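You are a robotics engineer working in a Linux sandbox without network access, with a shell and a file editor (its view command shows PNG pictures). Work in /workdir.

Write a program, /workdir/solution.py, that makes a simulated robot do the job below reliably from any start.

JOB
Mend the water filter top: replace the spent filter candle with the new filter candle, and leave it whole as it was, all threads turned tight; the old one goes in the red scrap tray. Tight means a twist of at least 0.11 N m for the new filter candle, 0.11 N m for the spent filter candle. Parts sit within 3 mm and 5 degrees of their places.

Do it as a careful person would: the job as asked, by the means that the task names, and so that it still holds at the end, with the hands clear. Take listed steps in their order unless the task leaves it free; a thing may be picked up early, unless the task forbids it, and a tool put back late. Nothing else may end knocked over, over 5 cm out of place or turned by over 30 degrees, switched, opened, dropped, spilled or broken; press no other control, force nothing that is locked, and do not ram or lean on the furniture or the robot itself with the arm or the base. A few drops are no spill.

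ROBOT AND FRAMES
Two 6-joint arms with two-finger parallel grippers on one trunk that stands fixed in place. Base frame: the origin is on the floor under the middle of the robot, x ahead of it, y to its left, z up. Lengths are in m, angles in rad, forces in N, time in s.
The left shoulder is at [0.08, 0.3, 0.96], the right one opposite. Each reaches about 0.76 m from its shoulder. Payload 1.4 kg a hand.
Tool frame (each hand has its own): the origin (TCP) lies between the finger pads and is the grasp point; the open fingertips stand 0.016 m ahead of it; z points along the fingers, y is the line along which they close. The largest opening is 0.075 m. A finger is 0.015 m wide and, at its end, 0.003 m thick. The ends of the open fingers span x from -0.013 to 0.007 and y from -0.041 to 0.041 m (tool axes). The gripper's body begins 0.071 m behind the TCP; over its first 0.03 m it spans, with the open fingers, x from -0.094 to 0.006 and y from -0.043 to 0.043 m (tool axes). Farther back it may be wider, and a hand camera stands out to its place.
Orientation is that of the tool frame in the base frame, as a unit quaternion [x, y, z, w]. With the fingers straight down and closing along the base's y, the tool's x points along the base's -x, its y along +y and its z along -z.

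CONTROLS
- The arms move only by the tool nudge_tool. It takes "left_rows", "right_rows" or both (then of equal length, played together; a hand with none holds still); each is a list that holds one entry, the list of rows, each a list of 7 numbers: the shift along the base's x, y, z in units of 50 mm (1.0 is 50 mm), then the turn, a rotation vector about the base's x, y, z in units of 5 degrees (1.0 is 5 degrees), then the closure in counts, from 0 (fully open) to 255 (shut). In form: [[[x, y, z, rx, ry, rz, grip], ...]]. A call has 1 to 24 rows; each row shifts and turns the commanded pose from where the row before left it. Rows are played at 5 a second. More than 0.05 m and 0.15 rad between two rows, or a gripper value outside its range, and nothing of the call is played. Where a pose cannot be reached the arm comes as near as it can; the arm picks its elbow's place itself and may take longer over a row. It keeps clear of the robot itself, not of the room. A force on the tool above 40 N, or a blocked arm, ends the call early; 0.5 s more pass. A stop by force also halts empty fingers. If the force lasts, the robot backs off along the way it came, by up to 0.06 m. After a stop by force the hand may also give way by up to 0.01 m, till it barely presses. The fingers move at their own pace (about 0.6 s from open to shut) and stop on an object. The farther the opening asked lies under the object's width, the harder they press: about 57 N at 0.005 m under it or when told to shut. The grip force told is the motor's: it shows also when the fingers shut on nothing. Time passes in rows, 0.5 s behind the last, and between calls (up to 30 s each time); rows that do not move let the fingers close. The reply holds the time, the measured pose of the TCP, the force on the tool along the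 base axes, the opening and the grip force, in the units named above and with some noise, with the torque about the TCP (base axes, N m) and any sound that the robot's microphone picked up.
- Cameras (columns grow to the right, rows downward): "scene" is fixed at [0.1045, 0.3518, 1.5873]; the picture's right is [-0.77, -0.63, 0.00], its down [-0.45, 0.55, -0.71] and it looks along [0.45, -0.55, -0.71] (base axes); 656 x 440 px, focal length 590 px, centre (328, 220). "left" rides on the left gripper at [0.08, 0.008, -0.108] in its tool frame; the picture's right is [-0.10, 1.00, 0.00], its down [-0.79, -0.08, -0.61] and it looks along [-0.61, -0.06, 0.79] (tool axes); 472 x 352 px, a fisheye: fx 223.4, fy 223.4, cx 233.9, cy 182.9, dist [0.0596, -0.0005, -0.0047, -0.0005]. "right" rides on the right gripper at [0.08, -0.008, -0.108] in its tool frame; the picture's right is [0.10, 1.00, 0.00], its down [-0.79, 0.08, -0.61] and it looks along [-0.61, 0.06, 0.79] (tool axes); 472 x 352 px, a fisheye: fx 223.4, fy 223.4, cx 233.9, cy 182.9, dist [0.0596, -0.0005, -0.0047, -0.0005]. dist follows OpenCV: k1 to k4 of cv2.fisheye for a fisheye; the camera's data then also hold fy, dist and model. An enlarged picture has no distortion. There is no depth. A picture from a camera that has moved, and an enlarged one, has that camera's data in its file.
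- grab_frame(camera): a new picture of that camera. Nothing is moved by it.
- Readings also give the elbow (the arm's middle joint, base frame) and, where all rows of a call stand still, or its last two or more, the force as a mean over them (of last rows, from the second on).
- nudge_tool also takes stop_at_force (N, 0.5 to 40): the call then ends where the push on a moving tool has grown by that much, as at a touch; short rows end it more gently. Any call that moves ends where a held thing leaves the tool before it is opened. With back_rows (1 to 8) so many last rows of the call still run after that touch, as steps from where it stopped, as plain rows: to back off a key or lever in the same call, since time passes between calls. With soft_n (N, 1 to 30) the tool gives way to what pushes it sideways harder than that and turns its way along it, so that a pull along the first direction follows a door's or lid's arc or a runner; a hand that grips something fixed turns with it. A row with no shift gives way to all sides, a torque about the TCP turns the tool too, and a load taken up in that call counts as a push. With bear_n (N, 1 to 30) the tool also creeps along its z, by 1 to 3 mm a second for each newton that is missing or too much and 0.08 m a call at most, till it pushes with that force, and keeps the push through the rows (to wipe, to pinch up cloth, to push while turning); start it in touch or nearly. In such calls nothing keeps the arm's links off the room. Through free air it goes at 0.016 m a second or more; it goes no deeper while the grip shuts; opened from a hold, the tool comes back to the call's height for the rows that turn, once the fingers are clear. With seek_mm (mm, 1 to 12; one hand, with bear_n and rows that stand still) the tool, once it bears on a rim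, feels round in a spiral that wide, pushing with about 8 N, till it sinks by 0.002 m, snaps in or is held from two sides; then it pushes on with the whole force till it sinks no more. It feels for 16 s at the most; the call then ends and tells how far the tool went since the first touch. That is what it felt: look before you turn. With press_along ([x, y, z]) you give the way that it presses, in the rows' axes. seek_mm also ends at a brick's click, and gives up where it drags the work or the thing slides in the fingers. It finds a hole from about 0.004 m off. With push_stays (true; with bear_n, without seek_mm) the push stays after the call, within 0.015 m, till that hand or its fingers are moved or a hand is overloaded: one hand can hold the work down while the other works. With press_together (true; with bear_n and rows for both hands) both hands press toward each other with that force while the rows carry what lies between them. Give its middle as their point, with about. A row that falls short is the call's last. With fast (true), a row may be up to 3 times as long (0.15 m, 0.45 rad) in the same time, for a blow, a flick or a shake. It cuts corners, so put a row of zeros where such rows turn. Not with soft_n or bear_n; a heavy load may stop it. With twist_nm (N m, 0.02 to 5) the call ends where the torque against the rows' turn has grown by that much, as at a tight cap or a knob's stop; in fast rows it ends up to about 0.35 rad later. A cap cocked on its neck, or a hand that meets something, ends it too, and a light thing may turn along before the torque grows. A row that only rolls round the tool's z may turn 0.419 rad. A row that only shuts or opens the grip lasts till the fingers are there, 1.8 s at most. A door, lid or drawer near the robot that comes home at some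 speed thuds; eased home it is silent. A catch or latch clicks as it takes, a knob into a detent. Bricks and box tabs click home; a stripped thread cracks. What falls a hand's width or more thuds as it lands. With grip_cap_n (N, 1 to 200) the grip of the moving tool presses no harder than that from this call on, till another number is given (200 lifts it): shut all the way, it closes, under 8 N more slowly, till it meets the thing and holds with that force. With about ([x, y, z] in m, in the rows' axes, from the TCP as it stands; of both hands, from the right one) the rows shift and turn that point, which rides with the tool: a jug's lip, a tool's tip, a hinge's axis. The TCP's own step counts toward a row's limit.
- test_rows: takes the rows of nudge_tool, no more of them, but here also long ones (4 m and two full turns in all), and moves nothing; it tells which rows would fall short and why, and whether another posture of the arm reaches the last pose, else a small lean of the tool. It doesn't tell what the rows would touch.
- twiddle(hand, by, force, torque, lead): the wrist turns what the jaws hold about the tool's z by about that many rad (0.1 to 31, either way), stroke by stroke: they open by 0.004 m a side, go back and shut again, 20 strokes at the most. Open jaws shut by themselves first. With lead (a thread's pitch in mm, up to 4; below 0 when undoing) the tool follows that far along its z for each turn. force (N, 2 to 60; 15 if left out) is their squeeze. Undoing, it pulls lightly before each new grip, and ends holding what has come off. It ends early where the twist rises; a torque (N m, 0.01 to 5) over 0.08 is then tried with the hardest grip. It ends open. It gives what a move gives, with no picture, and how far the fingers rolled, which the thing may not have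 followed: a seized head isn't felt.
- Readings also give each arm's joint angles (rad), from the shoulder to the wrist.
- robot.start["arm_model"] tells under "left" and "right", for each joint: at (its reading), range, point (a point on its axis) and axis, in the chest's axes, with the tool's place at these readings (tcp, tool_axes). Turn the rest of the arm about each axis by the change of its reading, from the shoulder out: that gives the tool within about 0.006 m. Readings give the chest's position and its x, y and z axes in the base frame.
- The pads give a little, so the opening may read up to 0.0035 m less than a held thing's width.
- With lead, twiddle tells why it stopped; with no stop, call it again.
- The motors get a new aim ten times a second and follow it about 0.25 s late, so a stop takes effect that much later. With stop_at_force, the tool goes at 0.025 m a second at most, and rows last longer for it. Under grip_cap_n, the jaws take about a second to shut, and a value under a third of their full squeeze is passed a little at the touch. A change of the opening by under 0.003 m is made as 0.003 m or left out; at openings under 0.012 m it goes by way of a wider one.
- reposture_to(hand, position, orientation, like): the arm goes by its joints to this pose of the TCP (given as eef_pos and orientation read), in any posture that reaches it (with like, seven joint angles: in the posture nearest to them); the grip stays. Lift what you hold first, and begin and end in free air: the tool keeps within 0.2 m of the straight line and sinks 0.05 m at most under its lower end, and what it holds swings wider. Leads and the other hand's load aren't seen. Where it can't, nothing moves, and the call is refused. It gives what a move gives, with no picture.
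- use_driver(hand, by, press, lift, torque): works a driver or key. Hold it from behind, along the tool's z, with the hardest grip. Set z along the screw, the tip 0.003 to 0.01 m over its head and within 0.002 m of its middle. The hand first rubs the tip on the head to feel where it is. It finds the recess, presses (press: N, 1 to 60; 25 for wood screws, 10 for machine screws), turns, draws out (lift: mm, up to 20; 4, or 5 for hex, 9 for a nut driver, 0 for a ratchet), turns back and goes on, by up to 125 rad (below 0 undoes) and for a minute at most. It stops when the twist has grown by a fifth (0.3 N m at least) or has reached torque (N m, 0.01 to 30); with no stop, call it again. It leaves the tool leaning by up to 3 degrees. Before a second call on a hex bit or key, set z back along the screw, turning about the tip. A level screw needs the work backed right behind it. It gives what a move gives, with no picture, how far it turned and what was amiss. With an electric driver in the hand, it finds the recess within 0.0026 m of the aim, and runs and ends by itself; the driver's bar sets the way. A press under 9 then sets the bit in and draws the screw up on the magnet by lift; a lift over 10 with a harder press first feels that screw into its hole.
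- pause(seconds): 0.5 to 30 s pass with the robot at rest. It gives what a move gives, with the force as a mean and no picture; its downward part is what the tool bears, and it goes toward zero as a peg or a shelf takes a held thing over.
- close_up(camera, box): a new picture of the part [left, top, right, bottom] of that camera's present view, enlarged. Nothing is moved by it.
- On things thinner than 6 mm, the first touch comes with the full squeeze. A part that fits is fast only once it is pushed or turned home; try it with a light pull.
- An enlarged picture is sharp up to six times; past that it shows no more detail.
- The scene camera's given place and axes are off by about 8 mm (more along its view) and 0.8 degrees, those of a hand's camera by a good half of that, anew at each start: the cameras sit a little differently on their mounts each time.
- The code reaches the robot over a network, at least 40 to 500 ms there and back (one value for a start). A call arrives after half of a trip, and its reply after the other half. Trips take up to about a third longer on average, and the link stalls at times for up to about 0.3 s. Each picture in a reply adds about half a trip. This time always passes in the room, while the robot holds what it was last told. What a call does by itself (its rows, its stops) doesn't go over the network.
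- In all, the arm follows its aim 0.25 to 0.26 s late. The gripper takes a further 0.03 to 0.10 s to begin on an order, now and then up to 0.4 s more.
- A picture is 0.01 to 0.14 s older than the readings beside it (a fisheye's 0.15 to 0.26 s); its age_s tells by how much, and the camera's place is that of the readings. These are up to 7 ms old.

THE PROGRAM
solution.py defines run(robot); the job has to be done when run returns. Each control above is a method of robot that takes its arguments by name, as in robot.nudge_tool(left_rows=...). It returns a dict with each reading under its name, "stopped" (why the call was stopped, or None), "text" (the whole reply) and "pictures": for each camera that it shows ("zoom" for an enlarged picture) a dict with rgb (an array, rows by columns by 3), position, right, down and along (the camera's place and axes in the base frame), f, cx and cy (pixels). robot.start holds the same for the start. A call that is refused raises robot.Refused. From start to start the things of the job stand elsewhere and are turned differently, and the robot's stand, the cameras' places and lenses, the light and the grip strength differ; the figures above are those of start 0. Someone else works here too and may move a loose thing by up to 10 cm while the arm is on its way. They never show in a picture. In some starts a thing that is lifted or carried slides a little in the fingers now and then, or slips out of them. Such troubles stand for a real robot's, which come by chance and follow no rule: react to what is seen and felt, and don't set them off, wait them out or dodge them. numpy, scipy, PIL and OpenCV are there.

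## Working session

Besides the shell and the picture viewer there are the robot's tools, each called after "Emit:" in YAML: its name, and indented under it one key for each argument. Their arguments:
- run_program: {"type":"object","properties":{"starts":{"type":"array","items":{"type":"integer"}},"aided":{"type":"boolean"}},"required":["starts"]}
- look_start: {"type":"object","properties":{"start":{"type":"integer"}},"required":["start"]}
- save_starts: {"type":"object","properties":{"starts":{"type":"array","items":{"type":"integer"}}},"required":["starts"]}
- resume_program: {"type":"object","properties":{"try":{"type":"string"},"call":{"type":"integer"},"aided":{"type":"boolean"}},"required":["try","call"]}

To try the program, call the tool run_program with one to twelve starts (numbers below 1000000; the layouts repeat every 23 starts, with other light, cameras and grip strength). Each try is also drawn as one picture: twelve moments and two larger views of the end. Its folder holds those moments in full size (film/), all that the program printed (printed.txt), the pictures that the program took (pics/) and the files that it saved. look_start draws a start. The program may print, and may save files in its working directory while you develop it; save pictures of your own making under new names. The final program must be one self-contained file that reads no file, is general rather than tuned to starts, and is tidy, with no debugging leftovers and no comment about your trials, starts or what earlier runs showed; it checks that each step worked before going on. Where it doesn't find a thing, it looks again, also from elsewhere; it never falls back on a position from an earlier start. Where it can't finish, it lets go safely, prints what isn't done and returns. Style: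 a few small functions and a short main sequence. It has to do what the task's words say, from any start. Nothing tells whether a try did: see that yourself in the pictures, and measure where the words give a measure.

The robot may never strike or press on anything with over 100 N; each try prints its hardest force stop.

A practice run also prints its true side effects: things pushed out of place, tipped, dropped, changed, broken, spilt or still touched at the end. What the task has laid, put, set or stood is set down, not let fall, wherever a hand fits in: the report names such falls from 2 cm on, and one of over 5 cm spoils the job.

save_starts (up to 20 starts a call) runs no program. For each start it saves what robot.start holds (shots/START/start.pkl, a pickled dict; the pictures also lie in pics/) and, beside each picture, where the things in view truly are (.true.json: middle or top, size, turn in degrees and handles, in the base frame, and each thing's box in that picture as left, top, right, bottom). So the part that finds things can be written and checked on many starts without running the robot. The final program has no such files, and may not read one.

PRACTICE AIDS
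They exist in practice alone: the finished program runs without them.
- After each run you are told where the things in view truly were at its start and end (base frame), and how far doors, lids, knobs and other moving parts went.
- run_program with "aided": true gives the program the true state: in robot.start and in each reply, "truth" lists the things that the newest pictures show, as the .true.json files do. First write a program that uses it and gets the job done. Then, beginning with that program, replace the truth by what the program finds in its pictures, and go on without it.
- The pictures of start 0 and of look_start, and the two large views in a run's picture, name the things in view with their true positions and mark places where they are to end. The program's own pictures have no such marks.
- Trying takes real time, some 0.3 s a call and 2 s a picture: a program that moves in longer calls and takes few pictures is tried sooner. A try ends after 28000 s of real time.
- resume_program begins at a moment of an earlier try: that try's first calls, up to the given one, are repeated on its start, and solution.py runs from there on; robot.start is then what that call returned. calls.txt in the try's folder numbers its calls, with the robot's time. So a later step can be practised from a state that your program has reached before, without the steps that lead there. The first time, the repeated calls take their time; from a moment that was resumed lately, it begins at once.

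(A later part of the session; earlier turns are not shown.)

```bash
cd /workdir && ls && ls dev src && wc -l src/*.py && cat dev/mk.sh && cat src/e_job.py
```

```text
__pycache__
dev
mont.py
pics
runs
shots
solution.py
src
src_011
src_012
src_015
src_017
src_018
src_019
src_020
src_022
src_025
src_old
start0
tmp
dev:
bl.py
bundle.py
cam.py
cm.py
d.sh
e1.py
e2.py
e3.py
e4.py
e5.py
e6.py
e7.py
e8.py
ev.py
fv.py
ho.py
ih.py
inj.py
inj0.py
inj1.py
inj2.py
jm.py
jm2.py
jm3.py
jm4.py
jm5.py
kin.py
lg.py
lib.py
ma.sh
mk.sh
mock.py
mock0.py
model0.py
o1.py
o2.py
o3.py
o4.py
o5.py
o6.py
o7.py
o8.py
off.py
p1.py
p2.py
p3.py
p4.py
pl.py
pp.py
reach.py
rec.py
rec2.py
s1.py
shape.py
slip.py
stiff.py
sum.py
sv.py
t1.py
t2.py
tm.py
tq.py
tq2.py
tr.py
w1.py
w2.py
w3.py
w4.py
xlib.py

src:
a_geom.py
b_arm.py
c_vision.py
d_parts.py
e_job.py
   76 src/a_geom.py
  201 src/b_arm.py
  189 src/c_vision.py
  228 src/d_parts.py
  585 src/e_job.py
 1279 total
cd /workdir; cat src/[a-e]_*.py ${1:+dev/$1.py} > solution.py; python3 -m py_compile solution.py; wc -l solution.py


# ---------------------------------------------------------------- handling

LYING, TIPPED = 94.5 * DEG, 22 * DEG  # a loose candle rests on its side, or on its stub and the edge of its foot
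MIDDLE = FRESH.height / 2 * UP
ASIDE = np.array([(0, 0, 0), (2, 0, 0), (-2, 0, 0), (0, 2, 0), (0, -2, 0)]) / 1000  # tried in turn where a part sticks


def upright(arm, point, turn=0.0):
    """The pose of a standing part that faces away from the arm's shoulder."""
    return pose(point, (arm.heading(point) + turn) * UP)


def rest_height(tilt):
    return ((FRESH.corners - MIDDLE[1:]) @ [np.sin(tilt), -np.cos(tilt)]).max()


def resting(point, heading, tilt=LYING):
    """The pose of a candle that rests with its middle over a point and its dome toward the heading."""
    return pose(point + rest_height(tilt) * UP, heading * UP) @ pose(turn=(0, tilt, 0)) @ pose(-MIDDLE)


def all_round(point, *tilts):
    """The ways in which a loose candle may rest at a point; by the board's edge, either end may hang down."""
    if off_board(point) > -0.03:
        point, tilts = point - BOARD.size[2] * UP, (*tilts, *np.array([72, 83, 108]) * DEG)
    return [resting(point, turn, tilt) for turn in np.arange(0, 360, 20) * DEG for tilt in tilts]


def stands(at):
    return at[2, 2] > 0.5


def off_board(points):
    return (abs(points[..., :2]) - BOARD.size[:2] / 2).max(-1)


def over(thing, at, places):
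    """Whether a pose lies over a thing."""
    return norm(step(places[thing], at)[:2]) < 0.75 * thing.radius


def clear_height(arm):
    """The tool's height at which the hand and its load pass over the chamber."""
    return max(0.155, arm.load.seat + 0.065) + arm.load.grip[2, 3] if arm.load else SAFE


def travel(arm, goal, **options):
    """Go up, gently at first, then across and down."""
    start = arm.placed(arm.target)
    level = clear_height(arm) if norm(step(start, goal)[:2]) > 0.08 else max(start[2, 3], goal[2, 3])
    rise, fall = level - start[2, 3], level - goal[2, 3]
    up = [raised(start, rise * share) for share in (0.1, 0.3, 1)] if rise > 0.01 else []
    across = [raised(goal, fall)] if fall > 0.01 else []
    arm.move(*up, *across, goal, **options)


def opening_for(part):
    return max(part.width + 0.013, 0.05)


def close_on(arm, part, at, grip):
    """Grip a part; the fingers bring it into the plane between them."""
    arm.move(at @ grip, pace=0.5, within=0.0013)
    arm.jaws(0)
    if abs(arm.gap() - part.width) > 0.003:
        raise Trouble(f"the fingers missed the {part.name}")
    arm.load, arm.hold = part, stepped(grip, step(grip, inv(at) @ arm.where()) * [1, 0, 1, 0, 1, 0])


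def pick(arm, part, at, grip, away=0.04 * UP):
    """Stop short of a part, look where it is, and grip it."""
    arm.jaws(opening_for(part))
    for _ in range(3):
        travel(arm, stepped(at @ grip, away), within=0.003)
        seen, share = search(arm.look(), part, [at])
        if share < 0.6 * part.least:
            raise Trouble(f"the {part.name} is not where it was")
        shift = step(at, seen)[:3]
        at = stepped(at, shift) if stands(at) else seen
        if norm(shift) < 0.008:
            break
    close_on(arm, part, at, grip)
    return at


def take(arm, part, places):
    """Find a standing part and grip it, unless it is in the hand."""
    if not arm.load:
        places[part] = find(arm, part, [upright(arm, places[part][:3, 3])])
        places[part] = pick(arm, part, upright(arm, places[part][:3, 3]), part.grip)


def check_hold(arm):
    """Measure how the part sits in the fingers, along which it may have slid; returns the rest of the picture."""
    part, view = arm.load, arm.look()
    if abs(arm.gap() - part.width) > 0.004:
        raise Trouble(f"the {part.name} has left the fingers")
    swing = 0.7 if part in (SPENT, FRESH) else 3  # a candle's outline hardly shows its lean
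    guesses = [stepped(arm.carried(), slide * arm.where()[:3, 2]) for slide in (0, 0.007, 0.014)]
    at, share = clearest(refine(view, part, guess, (3, 1, 4, 0.7, swing, 0.1)) for guess in guesses)
    if share > 0.6 * part.least:
        arm.hold = inv(at) @ arm.where()
    return hide_load(view, arm)


def hover(arm, goal, height):
    travel(arm, raised(goal, height) @ arm.hold, within=0.003)
    return check_hold(arm)


def insert(arm, goal):
    """Line the held part up and lower it till it is just over its goal; tells whether it got there."""
    tool = raised(goal, 0.0015) @ arm.hold
    arm.move(raised(tool, arm.load.entry), pace=0.5, within=0.0015)
    arm.push(tool, pace=0.25)
    miss = step(tool, arm.where())
    if miss[2] < 0.008 and norm(miss[:2]) > 0.001:
        arm.move(raised(tool, max(miss[2], 0)), within=0.0012, tries=3)
    return miss[2] < 0.008


def let_go(arm, away=0.045 * UP):
    opening = opening_for(arm.load) if arm.load else min(arm.gap() + 0.013, OPEN)
    here, arm.load = arm.where(), None
    arm.jaws(opening)
    arm.move(stepped(here, away), pace=0.6)


def set_down(arm, goal, places):
    """Lower the held part till it rests, let go and see that it stays."""
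    part, tool = arm.load, goal @ arm.hold
    arm.move(raised(tool, 0.015), pace=0.5, within=0.004)
    arm.push(raised(tool, -0.001), pace=0.25, press=1)
    arm.relax()
    places[part] = arm.carried()
    let_go(arm)
    places[part], share = refine(arm.look(), part, places[part], (5, 5, 4, 3, 3, 0.1))
    if share < 0.6 * part.least:
        raise Trouble(f"the {part.name} has not stayed where it was put")


def free_spot(arm, part, places, wish):
    """The level spot nearest to the wish that has room round it and is easy to reach."""
    spots = square(50, 0.01) + [0, round(wish[1], 2), 0]
    beside = abs(spots[:, 1]) > BOARD.size[1] / 2 + part.radius + 0.012
    spots[beside, 2] = -BOARD.size[2]
    free = (beside | (abs(spots[:, 1]) < BOARD.size[1] / 2 - 0.025)) & (abs(spots[:, 0] + 0.025) < 0.12)
    free &= norm(spots[:, :2] - arm.shoulder()) > 0.27
    for thing, at in places.items():
        if thing is not part:
            free &= norm(spots[:, :2] - at[:2, 3]) > thing.radius + part.radius + 0.015
    for spot in sorted(spots[free], key=lambda spot: norm(spot - wish)):
        if arm.room(upright(arm, spot) @ part.grip) > 0.12:
            return spot
    raise Trouble(f"there is no room for the {part.name}")


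def set_aside(arm, places):
    """Stand the held part beside the chamber."""
    goal = upright(arm, free_spot(arm, arm.load, places, places[CHAMBER][:3, 3] + PARKING.get(arm.load, (0, 0.3, 0))))
    hover(arm, goal, 0.025)
    set_down(arm, goal, places)


def line_up(arm, thing, places):
    """Hold a candle over a thing and look at both; returns the point of the board under the thing's middle."""
    view = hover(arm, upright(arm, places[thing][:3, 3]), 0.1)
    at, share = search(view, thing, [places[thing]])
    if share < thing.least:
        raise Trouble(f"the {thing.name} is not where it was")
    return footprint(at)[:3, 3]


# ---------------------------------------------------------------- a lying candle

END_FOR_END = pose(0.072 * UP, (np.pi, 0, 0))
SIDE_GRIPS = [flip @ grip_at(36, lean) for flip in (END_FOR_END, pose()) for lean in (115, 107, 90, 72)]
GIVING_GRIPS = [grip_at(36, lean) for lean in (115, 107)]  # these leave the dome free for the other hand
HAND = np.array([(x, y, -0.071) for x in np.linspace(-0.094, 0.006, 4) for y in (-0.043, 0, 0.043)]  # its body,
                + [(x, y, z) for z in (-0.035, -0.053) for x in (z - 0.003, 0.006) for y in (-0.053, 0.053)]  # fingers
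                + [(x, y, -0.095) for x in (0.025, 0.05, 0.1) for y in (-0.02, 0.02)])  # and camera, from below


def clearance(tool, part, places):
    """How far the hand stays from other things and the board's surroundings; the fingers may enter the chamber."""
    points = apply(tool, HAND)
    gaps = [np.maximum(0.05 - off_board(points), points[:, 2] - 0.1)]
    for thing, at in places.items():
        if thing is not part:
            x, y, z = apply(inv(at), points).T
            side = np.where((HAND[:, 2] > -0.06) & (thing is CHAMBER and over(thing, tool, places)), -1, 1)
            gaps.append(np.maximum(side * (np.hypot(x, y) - thing.radius), z - thing.height) - 0.01)
    return np.min(gaps)


def ease(arm, tool, part, places):
    """How easily the hand comes down to a pose; below zero where it is out of reach or cramped."""
    return min(arm.room(tool, raised(tool, 0.045)), 10 * clearance(tool, part, places), 0.25)


def best_grip(arm, part, at, grips, places):
    """The easiest of these grips on a lying candle: its ease, the candle's pose and the grip."""
    options = []
    for spin in 0, 15, -15:
        spun = at @ pose(turn=spin * DEG * UP)
        options += [(ease(arm, spun @ grip, part, places) - abs(spin) / 200, spun, grip) for grip in grips]
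    return max(options, key=lambda option: option[0])


def pick_lying(arm, part, places, grips=SIDE_GRIPS):
    score, at, grip = best_grip(arm, part, places[part], grips, places)
    if score < -0.3:
        raise Trouble(f"the {part.name} lies out of reach")
    return pick(arm, part, at, grip, 0.05 * UP)


def lay_down(arm, places):
    """Lay the new candle on the board so that it is easy to pick up again."""
    spots = [free_spot(arm, FRESH, places, np.array([0, y, 0])) for y in (0.3, 0.34, 0.26)]
    goals = [resting(spot, arm.heading(spot) + turn * DEG) for spot in spots for turn in (80, -80, 95, -95)]
    goal = max(goals, key=lambda goal: min(ease(arm, goal @ arm.hold, FRESH, places),
                                           best_grip(arm, FRESH, goal, GIVING_GRIPS, places)[0]))
    arm.move(raised(arm.where(), 0.09), pace=0.6)
    arm.move(*arm.swing(raised(goal, 0.09) @ arm.hold))
    set_down(arm, goal, places)


# ---------------------------------------------------------------- turning the candle

STROKES = 6  # half turns that the thread takes
TIGHT = 0.2  # N m over the friction: well past what is asked, where the candle has met its seat


def headings(start, end):
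    return np.linspace(start, end, int(abs(end - start) / 8) + 2)[1:] * DEG


def twist(arm, axis, start, end, press):
    """Turn the held candle, pressing down so that the chamber stays; returns the torque at the end."""
    arm.push(*[upright(arm, axis, turn) @ arm.hold for turn in headings(start, end)], press=press)
    return abs(arm.read("torque")[2])


def regrip(arm, axis, start, end):
    """Open, swing back round the standing candle and grip it again."""
    part, arm.load = arm.load, None
    arm.relax()
    arm.jaws(opening_for(part))
    arm.move(*[upright(arm, axis, turn) @ part.grip for turn in headings(start, end)])
    close_on(arm, part, upright(arm, axis, end * DEG), part.grip)


def comes_off(arm, axis):
    """Pull lightly at the candle, and lift it if it feels free; set it back unless the chamber is seen to stay."""
    arm.relax()
    here, sag, chamber = arm.where(), arm.sag, pose(axis * [1, 1, 0])
    arm.push(raised(here, 0.014), pace=0.4)
    arm.call("pause", seconds=0.5)
    if arm.read("contact_force")[2] > -4.5:
        arm.move(raised(here, 0.04), pace=0.4, within=0.003)
        view = hide_load(arm.look(), arm)
        seen, _ = clearest(search(view, CHAMBER, [raised(chamber, rise)]) for rise in (0, 0.04))
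        if seen[2, 3] < 0.02:
            return True
    arm.sag = sag
    arm.push(here, pace=0.4)
    return False


# ---------------------------------------------------------------- a candle that has got away

def find_loose(arm, candle, places):
    """Look from three sides how a candle stands, leans or lies: where it was lost, then farther round."""
    for aside in (0, 0, 0), (-0.12, 0, 0), (0, 0.15, 0), (0, -0.15, 0):
        point, chamber = footprint(places[candle])[:3, 3] + aside, places[CHAMBER][:3, 3]
        views = [look_from(arm, viewpoint(arm, point + (0, y, 0.05))) for y in (-0.09, 0.09, 0)]
        guesses = [pose(chamber + candle.seat * UP)]
        for spot in point + square(3, 0.045):
            guesses += all_round(spot + 0.017 * UP * (norm(spot - chamber) < CHAMBER.radius), LYING, TIPPED)
        likely = [guess for guess in ranked(views, candle, guesses) if not other_candle(views[-1], candle, guess)]
        at, share = clearest(reconcile(views, candle, guess) for guess in likely[:12] + guesses[:1])
        if share > 0.9 * candle.least and not other_candle(views[-1], candle, at):
            places[candle] = at
            return at
    raise Trouble(f"the {candle.name} is not to be found")


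def pick_loose(arm, candle, at, places):
    """Grip a candle where the hand has most room, as usual if that will do; tells whether it is off the thread."""
    places[CHAMBER] = footprint(find(arm, CHAMBER, [places[CHAMBER]]))
    spun = [at @ pose(turn=spin * UP) for spin in np.arange(0, 360, 15) * DEG]
    grips = [candle.grip] + [grip_at(48, lean) for lean in range(-100, 101, 10)]
    options = [(ease(arm, at @ grip, candle, places) + 0.1 * (grip is candle.grip), at, grip)
               for at in spun for grip in grips if (at @ grip)[2, 2] < -0.85]
    score, at, grip = max(options, key=lambda option: option[0])
    if score < -0.15:
        raise Trouble(f"the {candle.name} lies out of reach")
    at = places[candle] = pick(arm, candle, at, grip, -0.06 * (at @ grip)[:3, 2])
    return not (stands(at) and over(CHAMBER, at, places)) or comes_off(arm, places[CHAMBER][:3, 3])


def held_as_usual(arm):
    return norm(step(arm.hold, arm.load.grip)[3:]) < 15 * DEG


def carry_to(arm, point, places):
    """Set a candle down at a point, leaning as it was found and turned as is easiest."""
    at = places[arm.load]
    at = stepped(at, rest_height(np.arccos(at[2, 2])) * UP - apply(at, MIDDLE))
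    goals = [pose(point, turn * UP) @ at for turn in np.arange(0, 360, 20) * DEG]
    goal = max(goals, key=lambda goal: ease(arm, goal @ arm.hold, arm.load, places))
    arm.move(raised(arm.where(), clear_height(arm) - arm.where()[2, 3]), pace=0.6)
    arm.move(*arm.swing(raised(goal, 0.15) @ arm.hold))
    set_down(arm, goal, places)


# ---------------------------------------------------------------- the steps

PARKING = {LID: (-0.14, -0.34, 0), DISH: (-0.11, -0.15, 0), CAGE: (-0.14, 0, 0)}  # wished for, from the chamber
COVERS = DISH, LID  # these can shift on the chamber's rim, so they are centred by sight
TRAY_FLOOR = 0.004 * UP
RIGHT_REACH = 0.12  # the right hand works up to this far left of the board's middle
BETWEEN_HANDS = np.array([-0.1, 0.03, 0])
MEETING = pose((0.42, 0, 0.93), (40 * DEG, 0, 0)) @ pose(turn=-75 * DEG * UP)  # the candle's pose, base frame


def calibrate(arm, places, other):
    """Learn the camera's place on the hand, the joints' offsets and the board's place."""
    travel(other, other.home(outward=0.12))
    travel(arm, arm.home())
    if places:
        arm.errors = arm.known = np.r_[np.zeros(6), other.errors[6:]]
        arm.doubt = np.diag(np.r_[JOINT_DOUBT, 0.012, 0.012, 0.004] ** 2)
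    calibrate_mount(arm, arm.look(hide=False))
    find_board(arm, arm.look())
    seen = 0
    for x, y, turn in (-0.12, 0.15, 0), (-0.06, 0.33, 60), (-0.06, 0.33, -60):
        goal = viewpoint(arm, arm.mirror * (x, y, 0), arm.mirror[1] * turn * DEG) @ pose(-0.04 * UP)
        seen += calibrate_joints(arm, look_from(arm, goal))
    if seen < 2:
        raise Trouble("the work board is not to be made out")


def survey(arm, places):
    """Find the tray, and the filter top by its lid."""
    places[TRAY] = footprint(find(arm, TRAY, [pose((0, 0.05, 0), turn * UP) for turn in np.arange(0, 180, 12) * DEG]))
    places[CHAMBER] = footprint(find(arm, LID, [pose((0, -BOARD.size[1] / 4, LID.seat))]))


def take_out(arm, places, seats, part):
    """Grip a part; the first time, note how its seat lies to the chamber, as seen from afar and from close by."""
    if part in seats:
        return take(arm, part, places)
    seen = part.plumbed(find(arm, part, [upright(arm, places[CHAMBER][:3, 3] + part.seat * UP)]))
    if part is LID or norm(step(places[CHAMBER], seen)[:2]) > 0.006:
        places[CHAMBER] = footprint(seen)
    places[part] = pick(arm, part, upright(arm, seen[:3, 3]), part.grip)
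    if norm(step(seen, places[part])[:2]) > 0.012:
        raise Trouble(f"the {part.name} has been moved")
    middle = footprint(seen) if part in COVERS else places[CHAMBER]
    seats[part] = [step(middle, at)[:3] for at in (seen, places[part])]


def lift_out(arm, places, seats, part):
    """Lift a part off its seat and stand it beside the chamber."""
    take_out(arm, places, seats, part)
    set_aside(arm, places)


def unscrew(arm, places, seats):
    """Undo the spent candle, half a turn at a time, till it comes off."""
    begun = SPENT in seats
    if not begun:
        take_out(arm, places, seats, SPENT)
        seats[FRESH] = seats[SPENT]
    elif not arm.load and pick_loose(arm, SPENT, find_loose(arm, SPENT, places), places):
        return
    axis, start, press = footprint(places[SPENT])[:3, 3] + SPENT.seat * UP, 0, 12
    for stroke in range(2 * STROKES):
        if stroke or not begun:
            press = 12 if twist(arm, axis, start, 90, press) > TIGHT else 2
        if (begun or stroke >= STROKES) and comes_off(arm, axis):
            return arm.move(upright(arm, axis + 0.06 * UP) @ arm.hold)
        axis, start = axis + min(0.001, SPENT.seat + 0.006 - axis[2]) * UP, -90
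        regrip(arm, axis, 90, -90)
    raise Trouble("the spent candle does not come off")


def scrap(arm, places):
    """Put the spent candle in the tray, and see that it is there."""
    if not arm.load and not over(TRAY, find_loose(arm, SPENT, places) @ pose(MIDDLE), places):
        pick_loose(arm, SPENT, places[SPENT], places)
    if arm.load and held_as_usual(arm):
        stand_in_tray(arm, places)
    elif arm.load:
        carry_to(arm, places[TRAY][:3, 3] + TRAY_FLOOR, places)
    places[TRAY] = footprint(find(arm, TRAY, [places[TRAY]]))
    if not over(TRAY, places[SPENT] @ pose(MIDDLE), places):
        raise Trouble("the spent candle is not in the tray")


def stand_in_tray(arm, places):
    """Set the candle down leaning as it will rest: sideways, or toward the robot where the tray is far."""
    places[TRAY] = footprint(find(arm, TRAY, [places[TRAY]]))
    point = line_up(arm, TRAY, places) + TRAY_FLOOR
    for turn in np.arange(90, 181, 15) * DEG:
        goal = resting(point, arm.heading(point) + turn, TIPPED) @ pose(turn=-turn * UP)
        if arm.room(raised(goal, 0.05) @ arm.hold) > 0:
            break
    arm.move(raised(goal, 0.05) @ arm.hold, within=0.006)
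    set_down(arm, goal, places)


def fetch(arm, places):
    """Pick up the new candle ready to hand it over; where it lies badly for that, lay it down anew first."""
    for _ in range(3):
        places[FRESH] = find(arm, FRESH, all_round(whitest_spot(arm), LYING))
        if best_grip(arm, FRESH, places[FRESH], GIVING_GRIPS, places)[0] > 0.01:
            pick_lying(arm, FRESH, places, GIVING_GRIPS)
            return arm.move(raised(arm.where(), 0.06), pace=0.6)
        pick_lying(arm, FRESH, places)
        lay_down(arm, places)
    raise Trouble("the new candle lies out of reach")


def hand_over(taker, places, giver):
    """The right hand takes the new candle by its dome, with its fingers across those of the left."""
    if not giver.load:
        fetch(giver, places)
    giver.move(*giver.swing(pose(giver.errors[6:]) @ MEETING @ giver.hold), within=0.004)
    check_hold(giver)
    at = giver.carried() @ pose(turn=90 * DEG * UP)
    taker.move(*taker.swing(stepped(at @ FRESH.grip, 0.08 * at[:3, 2])))
    pick(taker, FRESH, at, FRESH.grip, 0.035 * at[:3, 2])
    let_go(giver, -0.07 * giver.where()[:3, 2])
    giver.move(*giver.swing(giver.home()))
    taker.move(*taker.swing(viewpoint(taker, places[CHAMBER][:3, 3] + CHAMBER.height * UP)))


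def start_thread(arm, places, other):
    """Set the new candle's stub into the hole and give a quarter turn, till a pull shows that the thread has taken."""
    if FRESH in places and not (arm.load or other.load) and places[FRESH][1, 3] < RIGHT_REACH:
        travel(other, other.home())
        if not pick_loose(arm, FRESH, find_loose(arm, FRESH, places), places):
            return let_go(arm, 0.03 * UP)
    if arm.load and not held_as_usual(arm):
        carry_to(arm, free_spot(arm, FRESH, places, BETWEEN_HANDS), places)
        if stands(places[FRESH]):
            raise Trouble("the new candle has to be gripped anew")
        travel(arm, arm.home(outward=0.12))
    if not arm.load:
        hand_over(arm, places, other)
    places[CHAMBER] = footprint(find(arm, CHAMBER, [places[CHAMBER]]))
    for aside in ASIDE:
        seat = line_up(arm, CHAMBER, places) + FRESH.seat * UP
        axis = seat + aside + 0.006 * UP
        if insert(arm, upright(arm, axis)):
            twist(arm, axis, 0, -90, press=5)
            if not comes_off(arm, seat):
                places[FRESH] = upright(arm, axis)
                return let_go(arm, 0.03 * UP)
    raise Trouble("the thread of the new candle does not take")


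def tighten(arm, places, strokes):
    """Screw the candle down, the last of it in small steps, till the torque has grown and stays so.

    `strokes` counts the half turns, also across attempts.
    """
    take(arm, FRESH, places)
    axis, start, torques = footprint(places[FRESH])[:3, 3] + (FRESH.seat + 0.005) * UP, 0, []
    for stroke in strokes:
        size, press = (start + 90, 5) if stroke < STROKES - 1 else (6, 10)
        for end in range(start - size, -91, -size):
            torques.append(twist(arm, axis, end + size, end, press))
            tight = min(np.median(torques), 0.08) + TIGHT
            if torques[-1] > tight and twist(arm, axis, end, end - 2, press=10) > tight:
                arm.relax()
                return let_go(arm, 0.03 * UP)
        axis, start = axis - min(0.001, axis[2] - FRESH.seat) * UP, 90
        regrip(arm, axis, -90, 90)
    raise Trouble("the new candle does not get tight")


def follow_chamber(arm, places, seats, top):
    """Look where the chamber stands now, by the part that is uppermost in it; a loose part counts for less."""
    expected = upright(arm, places[CHAMBER][:3, 3] + seats[top][0])
    places[top] = top.plumbed(find(arm, top, [expected]))
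    shift, sight = step(expected, places[top])[:3], step(arm.where() @ arm.mount, raised(places[top], top.height))[:3]
    shift -= sight * shift[2] / sight[2]  # along the line of sight to the known height
    weight = 1 if norm(shift) > 0.004 else {FRESH: 1, CAGE: 0.5, DISH: 0}[top]
    places[CHAMBER] = stepped(places[CHAMBER], weight * shift)


def seat_part(arm, places, goal):
    if not any(insert(arm, stepped(goal, aside)) for aside in ASIDE):
        raise Trouble(f"the {arm.load.name} does not go down")
    places[arm.load] = arm.carried()
    let_go(arm)


def put_back(arm, places, seats, part, below):
    """Bring a part back over the one below it, and shift it till it sits in the middle."""
    if arm.load or over(CHAMBER, places[part], places):
        lift_out(arm, places, seats, part)
    follow_chamber(arm, places, seats, below)
    take(arm, part, places)
    seat, goal = (upright(arm, places[CHAMBER][:3, 3] + offset) for offset in seats[part])
    hover(arm, goal, max(0.04, 0.1 - part.seat))
    for leeway in np.linspace(0.0012, 0.0024, 7) if part in COVERS else (0.004, 0.005):
        if not arm.load:
            pick(arm, part, upright(arm, places[part][:3, 3]), part.grip)
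        seat_part(arm, places, goal)
        places[part] = find(arm, part, [seat])
        miss = step(part.plumbed(places[part]), seat)
        if norm(miss[:2]) < leeway and abs(miss[2]) < 0.005 and norm(places[part][:2, 2]) < 4.5 * DEG:
            return
        goal[:2, 3] += 0.7 * np.clip(miss[:2], -0.005, 0.005)
    raise Trouble(f"the {part.name} does not sit right")


def back_off(arm, places):
    """After a failed step: lift a part that is under way, and let go of anything else."""
    part, arm.sag, arm.friction = arm.load, np.zeros(6), FRICTION  # what was learnt against an obstacle is void
    under_way = part and norm(step(places[part], arm.carried())[:3]) > 0.012
    if under_way and abs(arm.gap() - part.width) < 0.004:
        return arm.move(raised(arm.where(), 0.03), pace=0.5)
    if under_way:
        at = footprint(arm.carried())
        places[part] = raised(places[CHAMBER], part.seat) if over(CHAMBER, at, places) else at
    if part or arm.grip == 255:
        let_go(arm)


def attempt(task, arms, places):
    for tries_left in 3, 2, 1, 0:
        try:
            return task()
        except Trouble as trouble:
            print(trouble)
            for arm in arms:
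                back_off(arm, places)
            if not tries_left:
                raise


def withdraw(arm, places):
    """Set down what the hand still holds, and take the hand away."""
    try:
        if arm.load:
            (lay_down if arm.side == "left" else set_aside)(arm, places)
        travel(arm, arm.home())
    except Trouble as trouble:
        print(f"The {arm.side} hand is not clear: {trouble}")


def run(robot):
    readings, places, seats = dict(robot.start), {}, {}
    right, left = arms = Arm(robot, "right", readings), Arm(robot, "left", readings)
    steps = [
        ("set up the right arm", calibrate, right, left),
        ("find the filter top", survey, right),
        ("take off the lid", lift_out, right, seats, LID),
        ("take out the dish", lift_out, right, seats, DISH),
        ("take out the cage", lift_out, right, seats, CAGE),
        ("unscrew the spent candle", unscrew, right, seats),
        ("put it in the scrap tray", scrap, right),
        ("set up the left arm", calibrate, left, right),
        ("fit the new candle", start_thread, right, left),
        ("screw it tight", tighten, right, iter(range(2 * STROKES))),
        ("put back the cage", put_back, right, seats, CAGE, FRESH),
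        ("put back the dish", put_back, right, seats, DISH, CAGE),
        ("put back the lid", put_back, right, seats, LID, DISH),
    ]
    try:
        while steps:
            _, task, arm, *more = steps[0]
            attempt(lambda: task(arm, places, *more), arms, places)
            del steps[0]
    except Trouble as trouble:
        print(f"Stopped: {trouble}. Not done:", "; ".join(name for name, *_ in steps))
    for arm in arms:
        withdraw(arm, places)
```

```bash
cd /workdir && cat src/a_geom.py src/b_arm.py
```

```text
"""Replace the spent candle of a water filter top and put the top together again.

Each arm first calibrates itself against the work board with its hand camera. Things are found by
fitting their outlines to that camera's pictures. The right arm takes the top apart and rebuilds it;
the left one picks up the new candle and hands it over.
"""
import cv2
import numpy as np
from scipy.linalg import block_diag
from scipy.ndimage import map_coordinates
from scipy.optimize import least_squares, lsq_linear
from scipy.spatial.transform import Rotation

DEG = np.pi / 180
UP = np.array([0.0, 0.0, 1.0])


class Trouble(Exception):
    """A step did not work."""


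# ---------------------------------------------------------------- poses (4 x 4)

def pose(at=(0, 0, 0), turn=(0, 0, 0)):
    T = np.eye(4)
    T[:3, :3] = cv2.Rodrigues(np.array(turn, float))[0]
    T[:3, 3] = at
    return T


def turn_of(T):
    return Rotation.from_matrix(T[:3, :3]).as_rotvec()


def inv(T):
    return np.linalg.inv(T)


def apply(T, points):
    return np.asarray(points) @ T[:3, :3].T + T[:3, 3]


def norm(v):
    return np.linalg.norm(v, axis=-1)


def unit(v):
    return v / (norm(v)[..., None] + 1e-12)


def step(A, B):
    """Shift and turn, in the outer axes, that lead from pose A to pose B."""
    return np.r_[B[:3, 3] - A[:3, 3], turn_of(B @ inv(A))]


def stepped(T, by):
    """T shifted and turned about its own origin, in the outer axes."""
    out = pose(turn=np.r_[by, 0, 0, 0][3:6]) @ T
    out[:3, 3] = T[:3, 3] + by[:3]
    return out


def raised(T, height):
    return stepped(T, height * UP)


def footprint(T):
    """The level pose on the board below T."""
    return pose(T[:3, 3] * [1, 1, 0], turn_of(T) * UP)


def pointing(at, heading, lean=0.0):
    """Fingers down with the camera behind them, then leant forward along the heading."""
    return pose(at, heading * UP) @ pose(turn=(0, np.pi - lean, 0))


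# ---------------------------------------------------------------- arms

JOINTS = [0, 1, 3, 4, 5, 6]
FRICTION = np.array([0.27, 0.85, 0.8, 0.5, 0.55, 0.4]) * DEG  # how far each joint trails its aim
JOINT_DOUBT = np.array([4, 0.7, 0.7, 4, 3, 4]) * DEG  # how far each joint may lie from its reading
STIFFNESS = np.array([80, 80, 80, 10, 10, 10])  # N m a radian
MARGIN = 0.025  # aims keep this far from the joints' limits, and targets twice as far
OPEN = 0.075
IN_FRONT = np.array([0.5, 0, 0.747])  # where the search for the work board begins
WAITING = np.array([0.3, 0.3, 1.02])  # where the left hand waits, and the right one opposite


def parts_of(way, pace):
    """Fractions that cut a way into rows of at most `pace` times the longest row."""
    count = int(max(norm(way[:3]) / 0.05, norm(way[3:]) / 0.15) / pace) + 1
    return np.arange(1, count + 1) / count


class Arm:
    """One arm, moved in the frame of the work board (origin in the middle of its top)."""

    def __init__(self, robot, side, readings):
        self.robot, self.side, self.readings = robot, side, readings
        self.mirror = np.array([1, 1 if side == "left" else -1, 1])
        model = robot.start["arm_model"][side]
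        chest = np.array(robot.start["chest position"])
        self.rest = np.array(model["at"])[JOINTS]
        self.low, self.high = np.array(model["range"])[JOINTS].T + [[2 * MARGIN], [-2 * MARGIN]]
        self.low[2] = 0.42  # the elbow is straight at about 0.15
        self.pivots = np.array(model["point"])[JOINTS] + chest
        self.axes = unit(np.array(model["axis"])[JOINTS])
        tool = Rotation.from_matrix(np.transpose(model["tool_axes"])).as_rotvec()
        self.tool = pose(model["tcp"] + chest, tool)
        self.errors = np.r_[np.zeros(6), -IN_FRONT]  # six joint offsets, then the shift from base to board
        self.known = self.errors  # the same without rough guesses, and its covariance
        self.doubt = np.diag(np.r_[JOINT_DOUBT, 0.2, 0.2, 0.01] ** 2)
        self.mount = self.told_mount(robot.start["pictures"][side])
        self.mount[:3, 3] = self.mirror * (0.08, 0.008, -0.108)
        self.command = self.read_pose()
        self.target, self.way = self.joints(), np.zeros(6)  # where each joint should be, and which way it last ran
        self.sag, self.friction = np.zeros(6), FRICTION
        self.grip = 0.0
        self.load, self.hold = None, None  # the part in the hand, and the tool's pose in that part's frame

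    def read(self, name):
        return np.array(self.readings[f"{self.side}_{name}"])

    def read_pose(self):
        return pose(self.read("eef_pos"), Rotation.from_quat(self.read("orientation")).as_rotvec())

    def told_mount(self, picture):
        axes = np.transpose([picture["right"], picture["down"], picture["along"]])
        return inv(self.read_pose()) @ pose(picture["position"], Rotation.from_matrix(axes).as_rotvec())

    def joints(self):
        return self.read("joint angles")[JOINTS]

    def gap(self):
        return float(self.read("finger_gap"))

    def chain(self, q):
        """Tool pose and Jacobian at the joint angles q."""
        T, axes, pivots = np.eye(4), [], []
        for axis, pivot, angle in zip(self.axes, self.pivots, q - self.rest):
            axes.append(T[:3, :3] @ axis)
            pivots.append(apply(T, pivot))
            joint = pose(turn=axis * angle)
            joint[:3, 3] = pivot - apply(joint, pivot)
            T = T @ joint
        T = T @ self.tool
        return T, np.c_[np.cross(axes, T[:3, 3] - pivots), axes].T

    def placed(self, q, errors=None):
        """Where the tool truly is at the joint readings q."""
        errors = self.errors if errors is None else errors
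        return pose(errors[6:]) @ self.chain(q + errors[:6])[0]

    def where(self, errors=None):
        q = self.joints()
        return self.placed(q, errors) @ inv(self.chain(q)[0]) @ self.read_pose()

    def solve(self, goal, q):
        """Joint readings that bring the tool nearest to the goal, and the room left to their limits."""
        goal = pose(-self.errors[6:]) @ goal
        weights = np.repeat([10.0, 1.0], 3)
        for _ in range(30):
            T, jacobian = self.chain(q + self.errors[:6])
            miss = weights * step(T, goal)
            if norm(miss) < 2e-4:
                return q, min((q - self.low).min(), (self.high - q).min())
            damped = np.vstack([weights[:, None] * jacobian, 0.03 * np.eye(6)])
            change = lsq_linear(damped, np.r_[miss, np.zeros(6)], (self.low - q, self.high - q), "bvls").x
            q = q + change * min(1, 0.4 / (abs(change).max() + 1e-9))
        return q, -norm(miss)

    def room(self, *goals):
        """The least room to the joint limits over these poses; below zero if one is out of reach."""
        return min(self.solve(goal, self.rest)[1] for goal in goals)

    def swing(self, goal):
        """Poses on the way to a goal by the joints, for large turns."""
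        return [self.placed(q) for q in np.linspace(self.target, self.solve(goal, self.rest)[0], 6)[1:]]

    def home(self, outward=0.0):
        return pointing(self.mirror * (WAITING + [0, outward, 0]) + self.errors[6:], 0)

    def carried(self):
        """The pose of the part in the hand."""
        return self.where() @ inv(self.hold)

    def shoulder(self):
        return self.pivots[0][:2] + self.errors[6:8]

    def heading(self, point):
        """Direction from the shoulder to a point."""
        x, y = point[:2] - self.shoulder()
        return np.arctan2(y, x)

    def aims(self, goals, pace, press):
        """Commanded poses, one a row, along straight lines through the goals, pressing down with that force."""
        here, turned_at, aims = self.placed(self.target), self.joints(), [self.command]
        for goal in goals:
            way = step(here, goal)
            for part in parts_of(way, 0.8 * pace):
                last, ran = self.target, self.way
                self.target = self.solve(stepped(here, way * part), last)[0]
                runs = abs(self.target - turned_at) > 0.0012
                self.way = np.where(runs, np.sign(self.target - turned_at), ran)
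                turned_at = np.where(runs, self.target, turned_at)
                lead = self.sag + self.way * self.friction - press * self.chain(self.target)[1][2] / STIFFNESS
                turns_back = any(self.way != ran)  # then the lag is taken up before the tool sets off
                for q in (last, self.target) if turns_back else (self.target,):
                    row = step(aims[-1], self.chain(np.clip(q + lead, self.low - MARGIN, self.high + MARGIN))[0])
                    aims += [stepped(aims[-1], row * share) for share in parts_of(row, 0.98)]
            here = goal
        return aims[1:] + aims[-1:]

    def rows(self, aims):
        rows = []
        for before, aim in zip([self.command] + aims, aims):
            way = step(before, aim)
            rows.append([*map(float, way / np.repeat([0.05, 5 * DEG], 3)), self.grip])
        return rows

    def call(self, control, **arguments):
        try:
            reply = getattr(self.robot, control)(**arguments)
        except self.robot.Refused as refusal:
            raise Trouble(f"a call was refused ({refusal})")
        self.readings.update(reply)
        return reply

    def play(self, aims, **options):
        for first in range(0, len(aims), 24):
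            batch = aims[first:first + 24]
            reply = self.call("nudge_tool", **{f"{self.side}_rows": [self.rows(batch)]}, **options)
            if reply["stopped"] or "out of reach" in reply["text"]:
                self.command, self.target = self.read_pose(), self.joints()
                if not reply["stopped"]:  # a stop resets the robot's own aim, falling short doesn't
                    self.call("reposture_to", hand=self.side, position=self.read("eef_pos").tolist(),
                              orientation=self.read("orientation").tolist(), like=self.read("joint angles").tolist())
                raise Trouble(reply["stopped"] or "a pose is out of reach")
            self.command = batch[-1]

    def push(self, *goals, pace=1.2, press=0):
        """Go through the goals; the soft joints give way to whatever the hand meets."""
        self.play(self.aims(goals, pace, press))

    def move(self, *goals, pace=1.2, within=1.0, tries=7):
        """Go through free air, learn what the joints trail by and correct till the readings are that close."""
        for _ in range(tries):
            self.push(*goals, pace=pace)
            if norm(step(self.where(), self.placed(self.target))[:3]) > 0.04:
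                self.relax()
                raise Trouble(f"the {self.side} hand is held back")
            short = self.target - self.joints()
            self.sag = np.clip(self.sag + 0.5 * short, -3 * DEG, 3 * DEG)
            self.friction = np.clip(self.friction + 0.2 * short * self.way, FRICTION / 2, FRICTION * 2.5)
            goals = goals[-1:]
            miss = norm(step(self.where(), goals[0]) * [1, 1, 0.4, 0.03, 0.03, 0.03])
            if miss < within:
                return
        if miss > 0.03:
            raise Trouble(f"the {self.side} hand does not get there")

    def relax(self):
        """Stop pressing on anything: aim at where the joints are."""
        self.target, self.way = self.joints(), np.zeros(6)
        self.push(self.placed(self.target))

    def jaws(self, opening):
        self.grip = float(np.clip(255 * (1 - opening / OPEN), 0, 255))
        self.play([self.command], grip_cap_n=30)

    def look(self, hide=True):
        self.call("pause", seconds=0.5)  # a picture is older than the readings beside it
        picture = self.robot.grab_frame(camera=self.side)["pictures"][self.side]
        view = View(picture, self.where() @ self.mount)
        return hide_hand(view, self) if hide else view
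```

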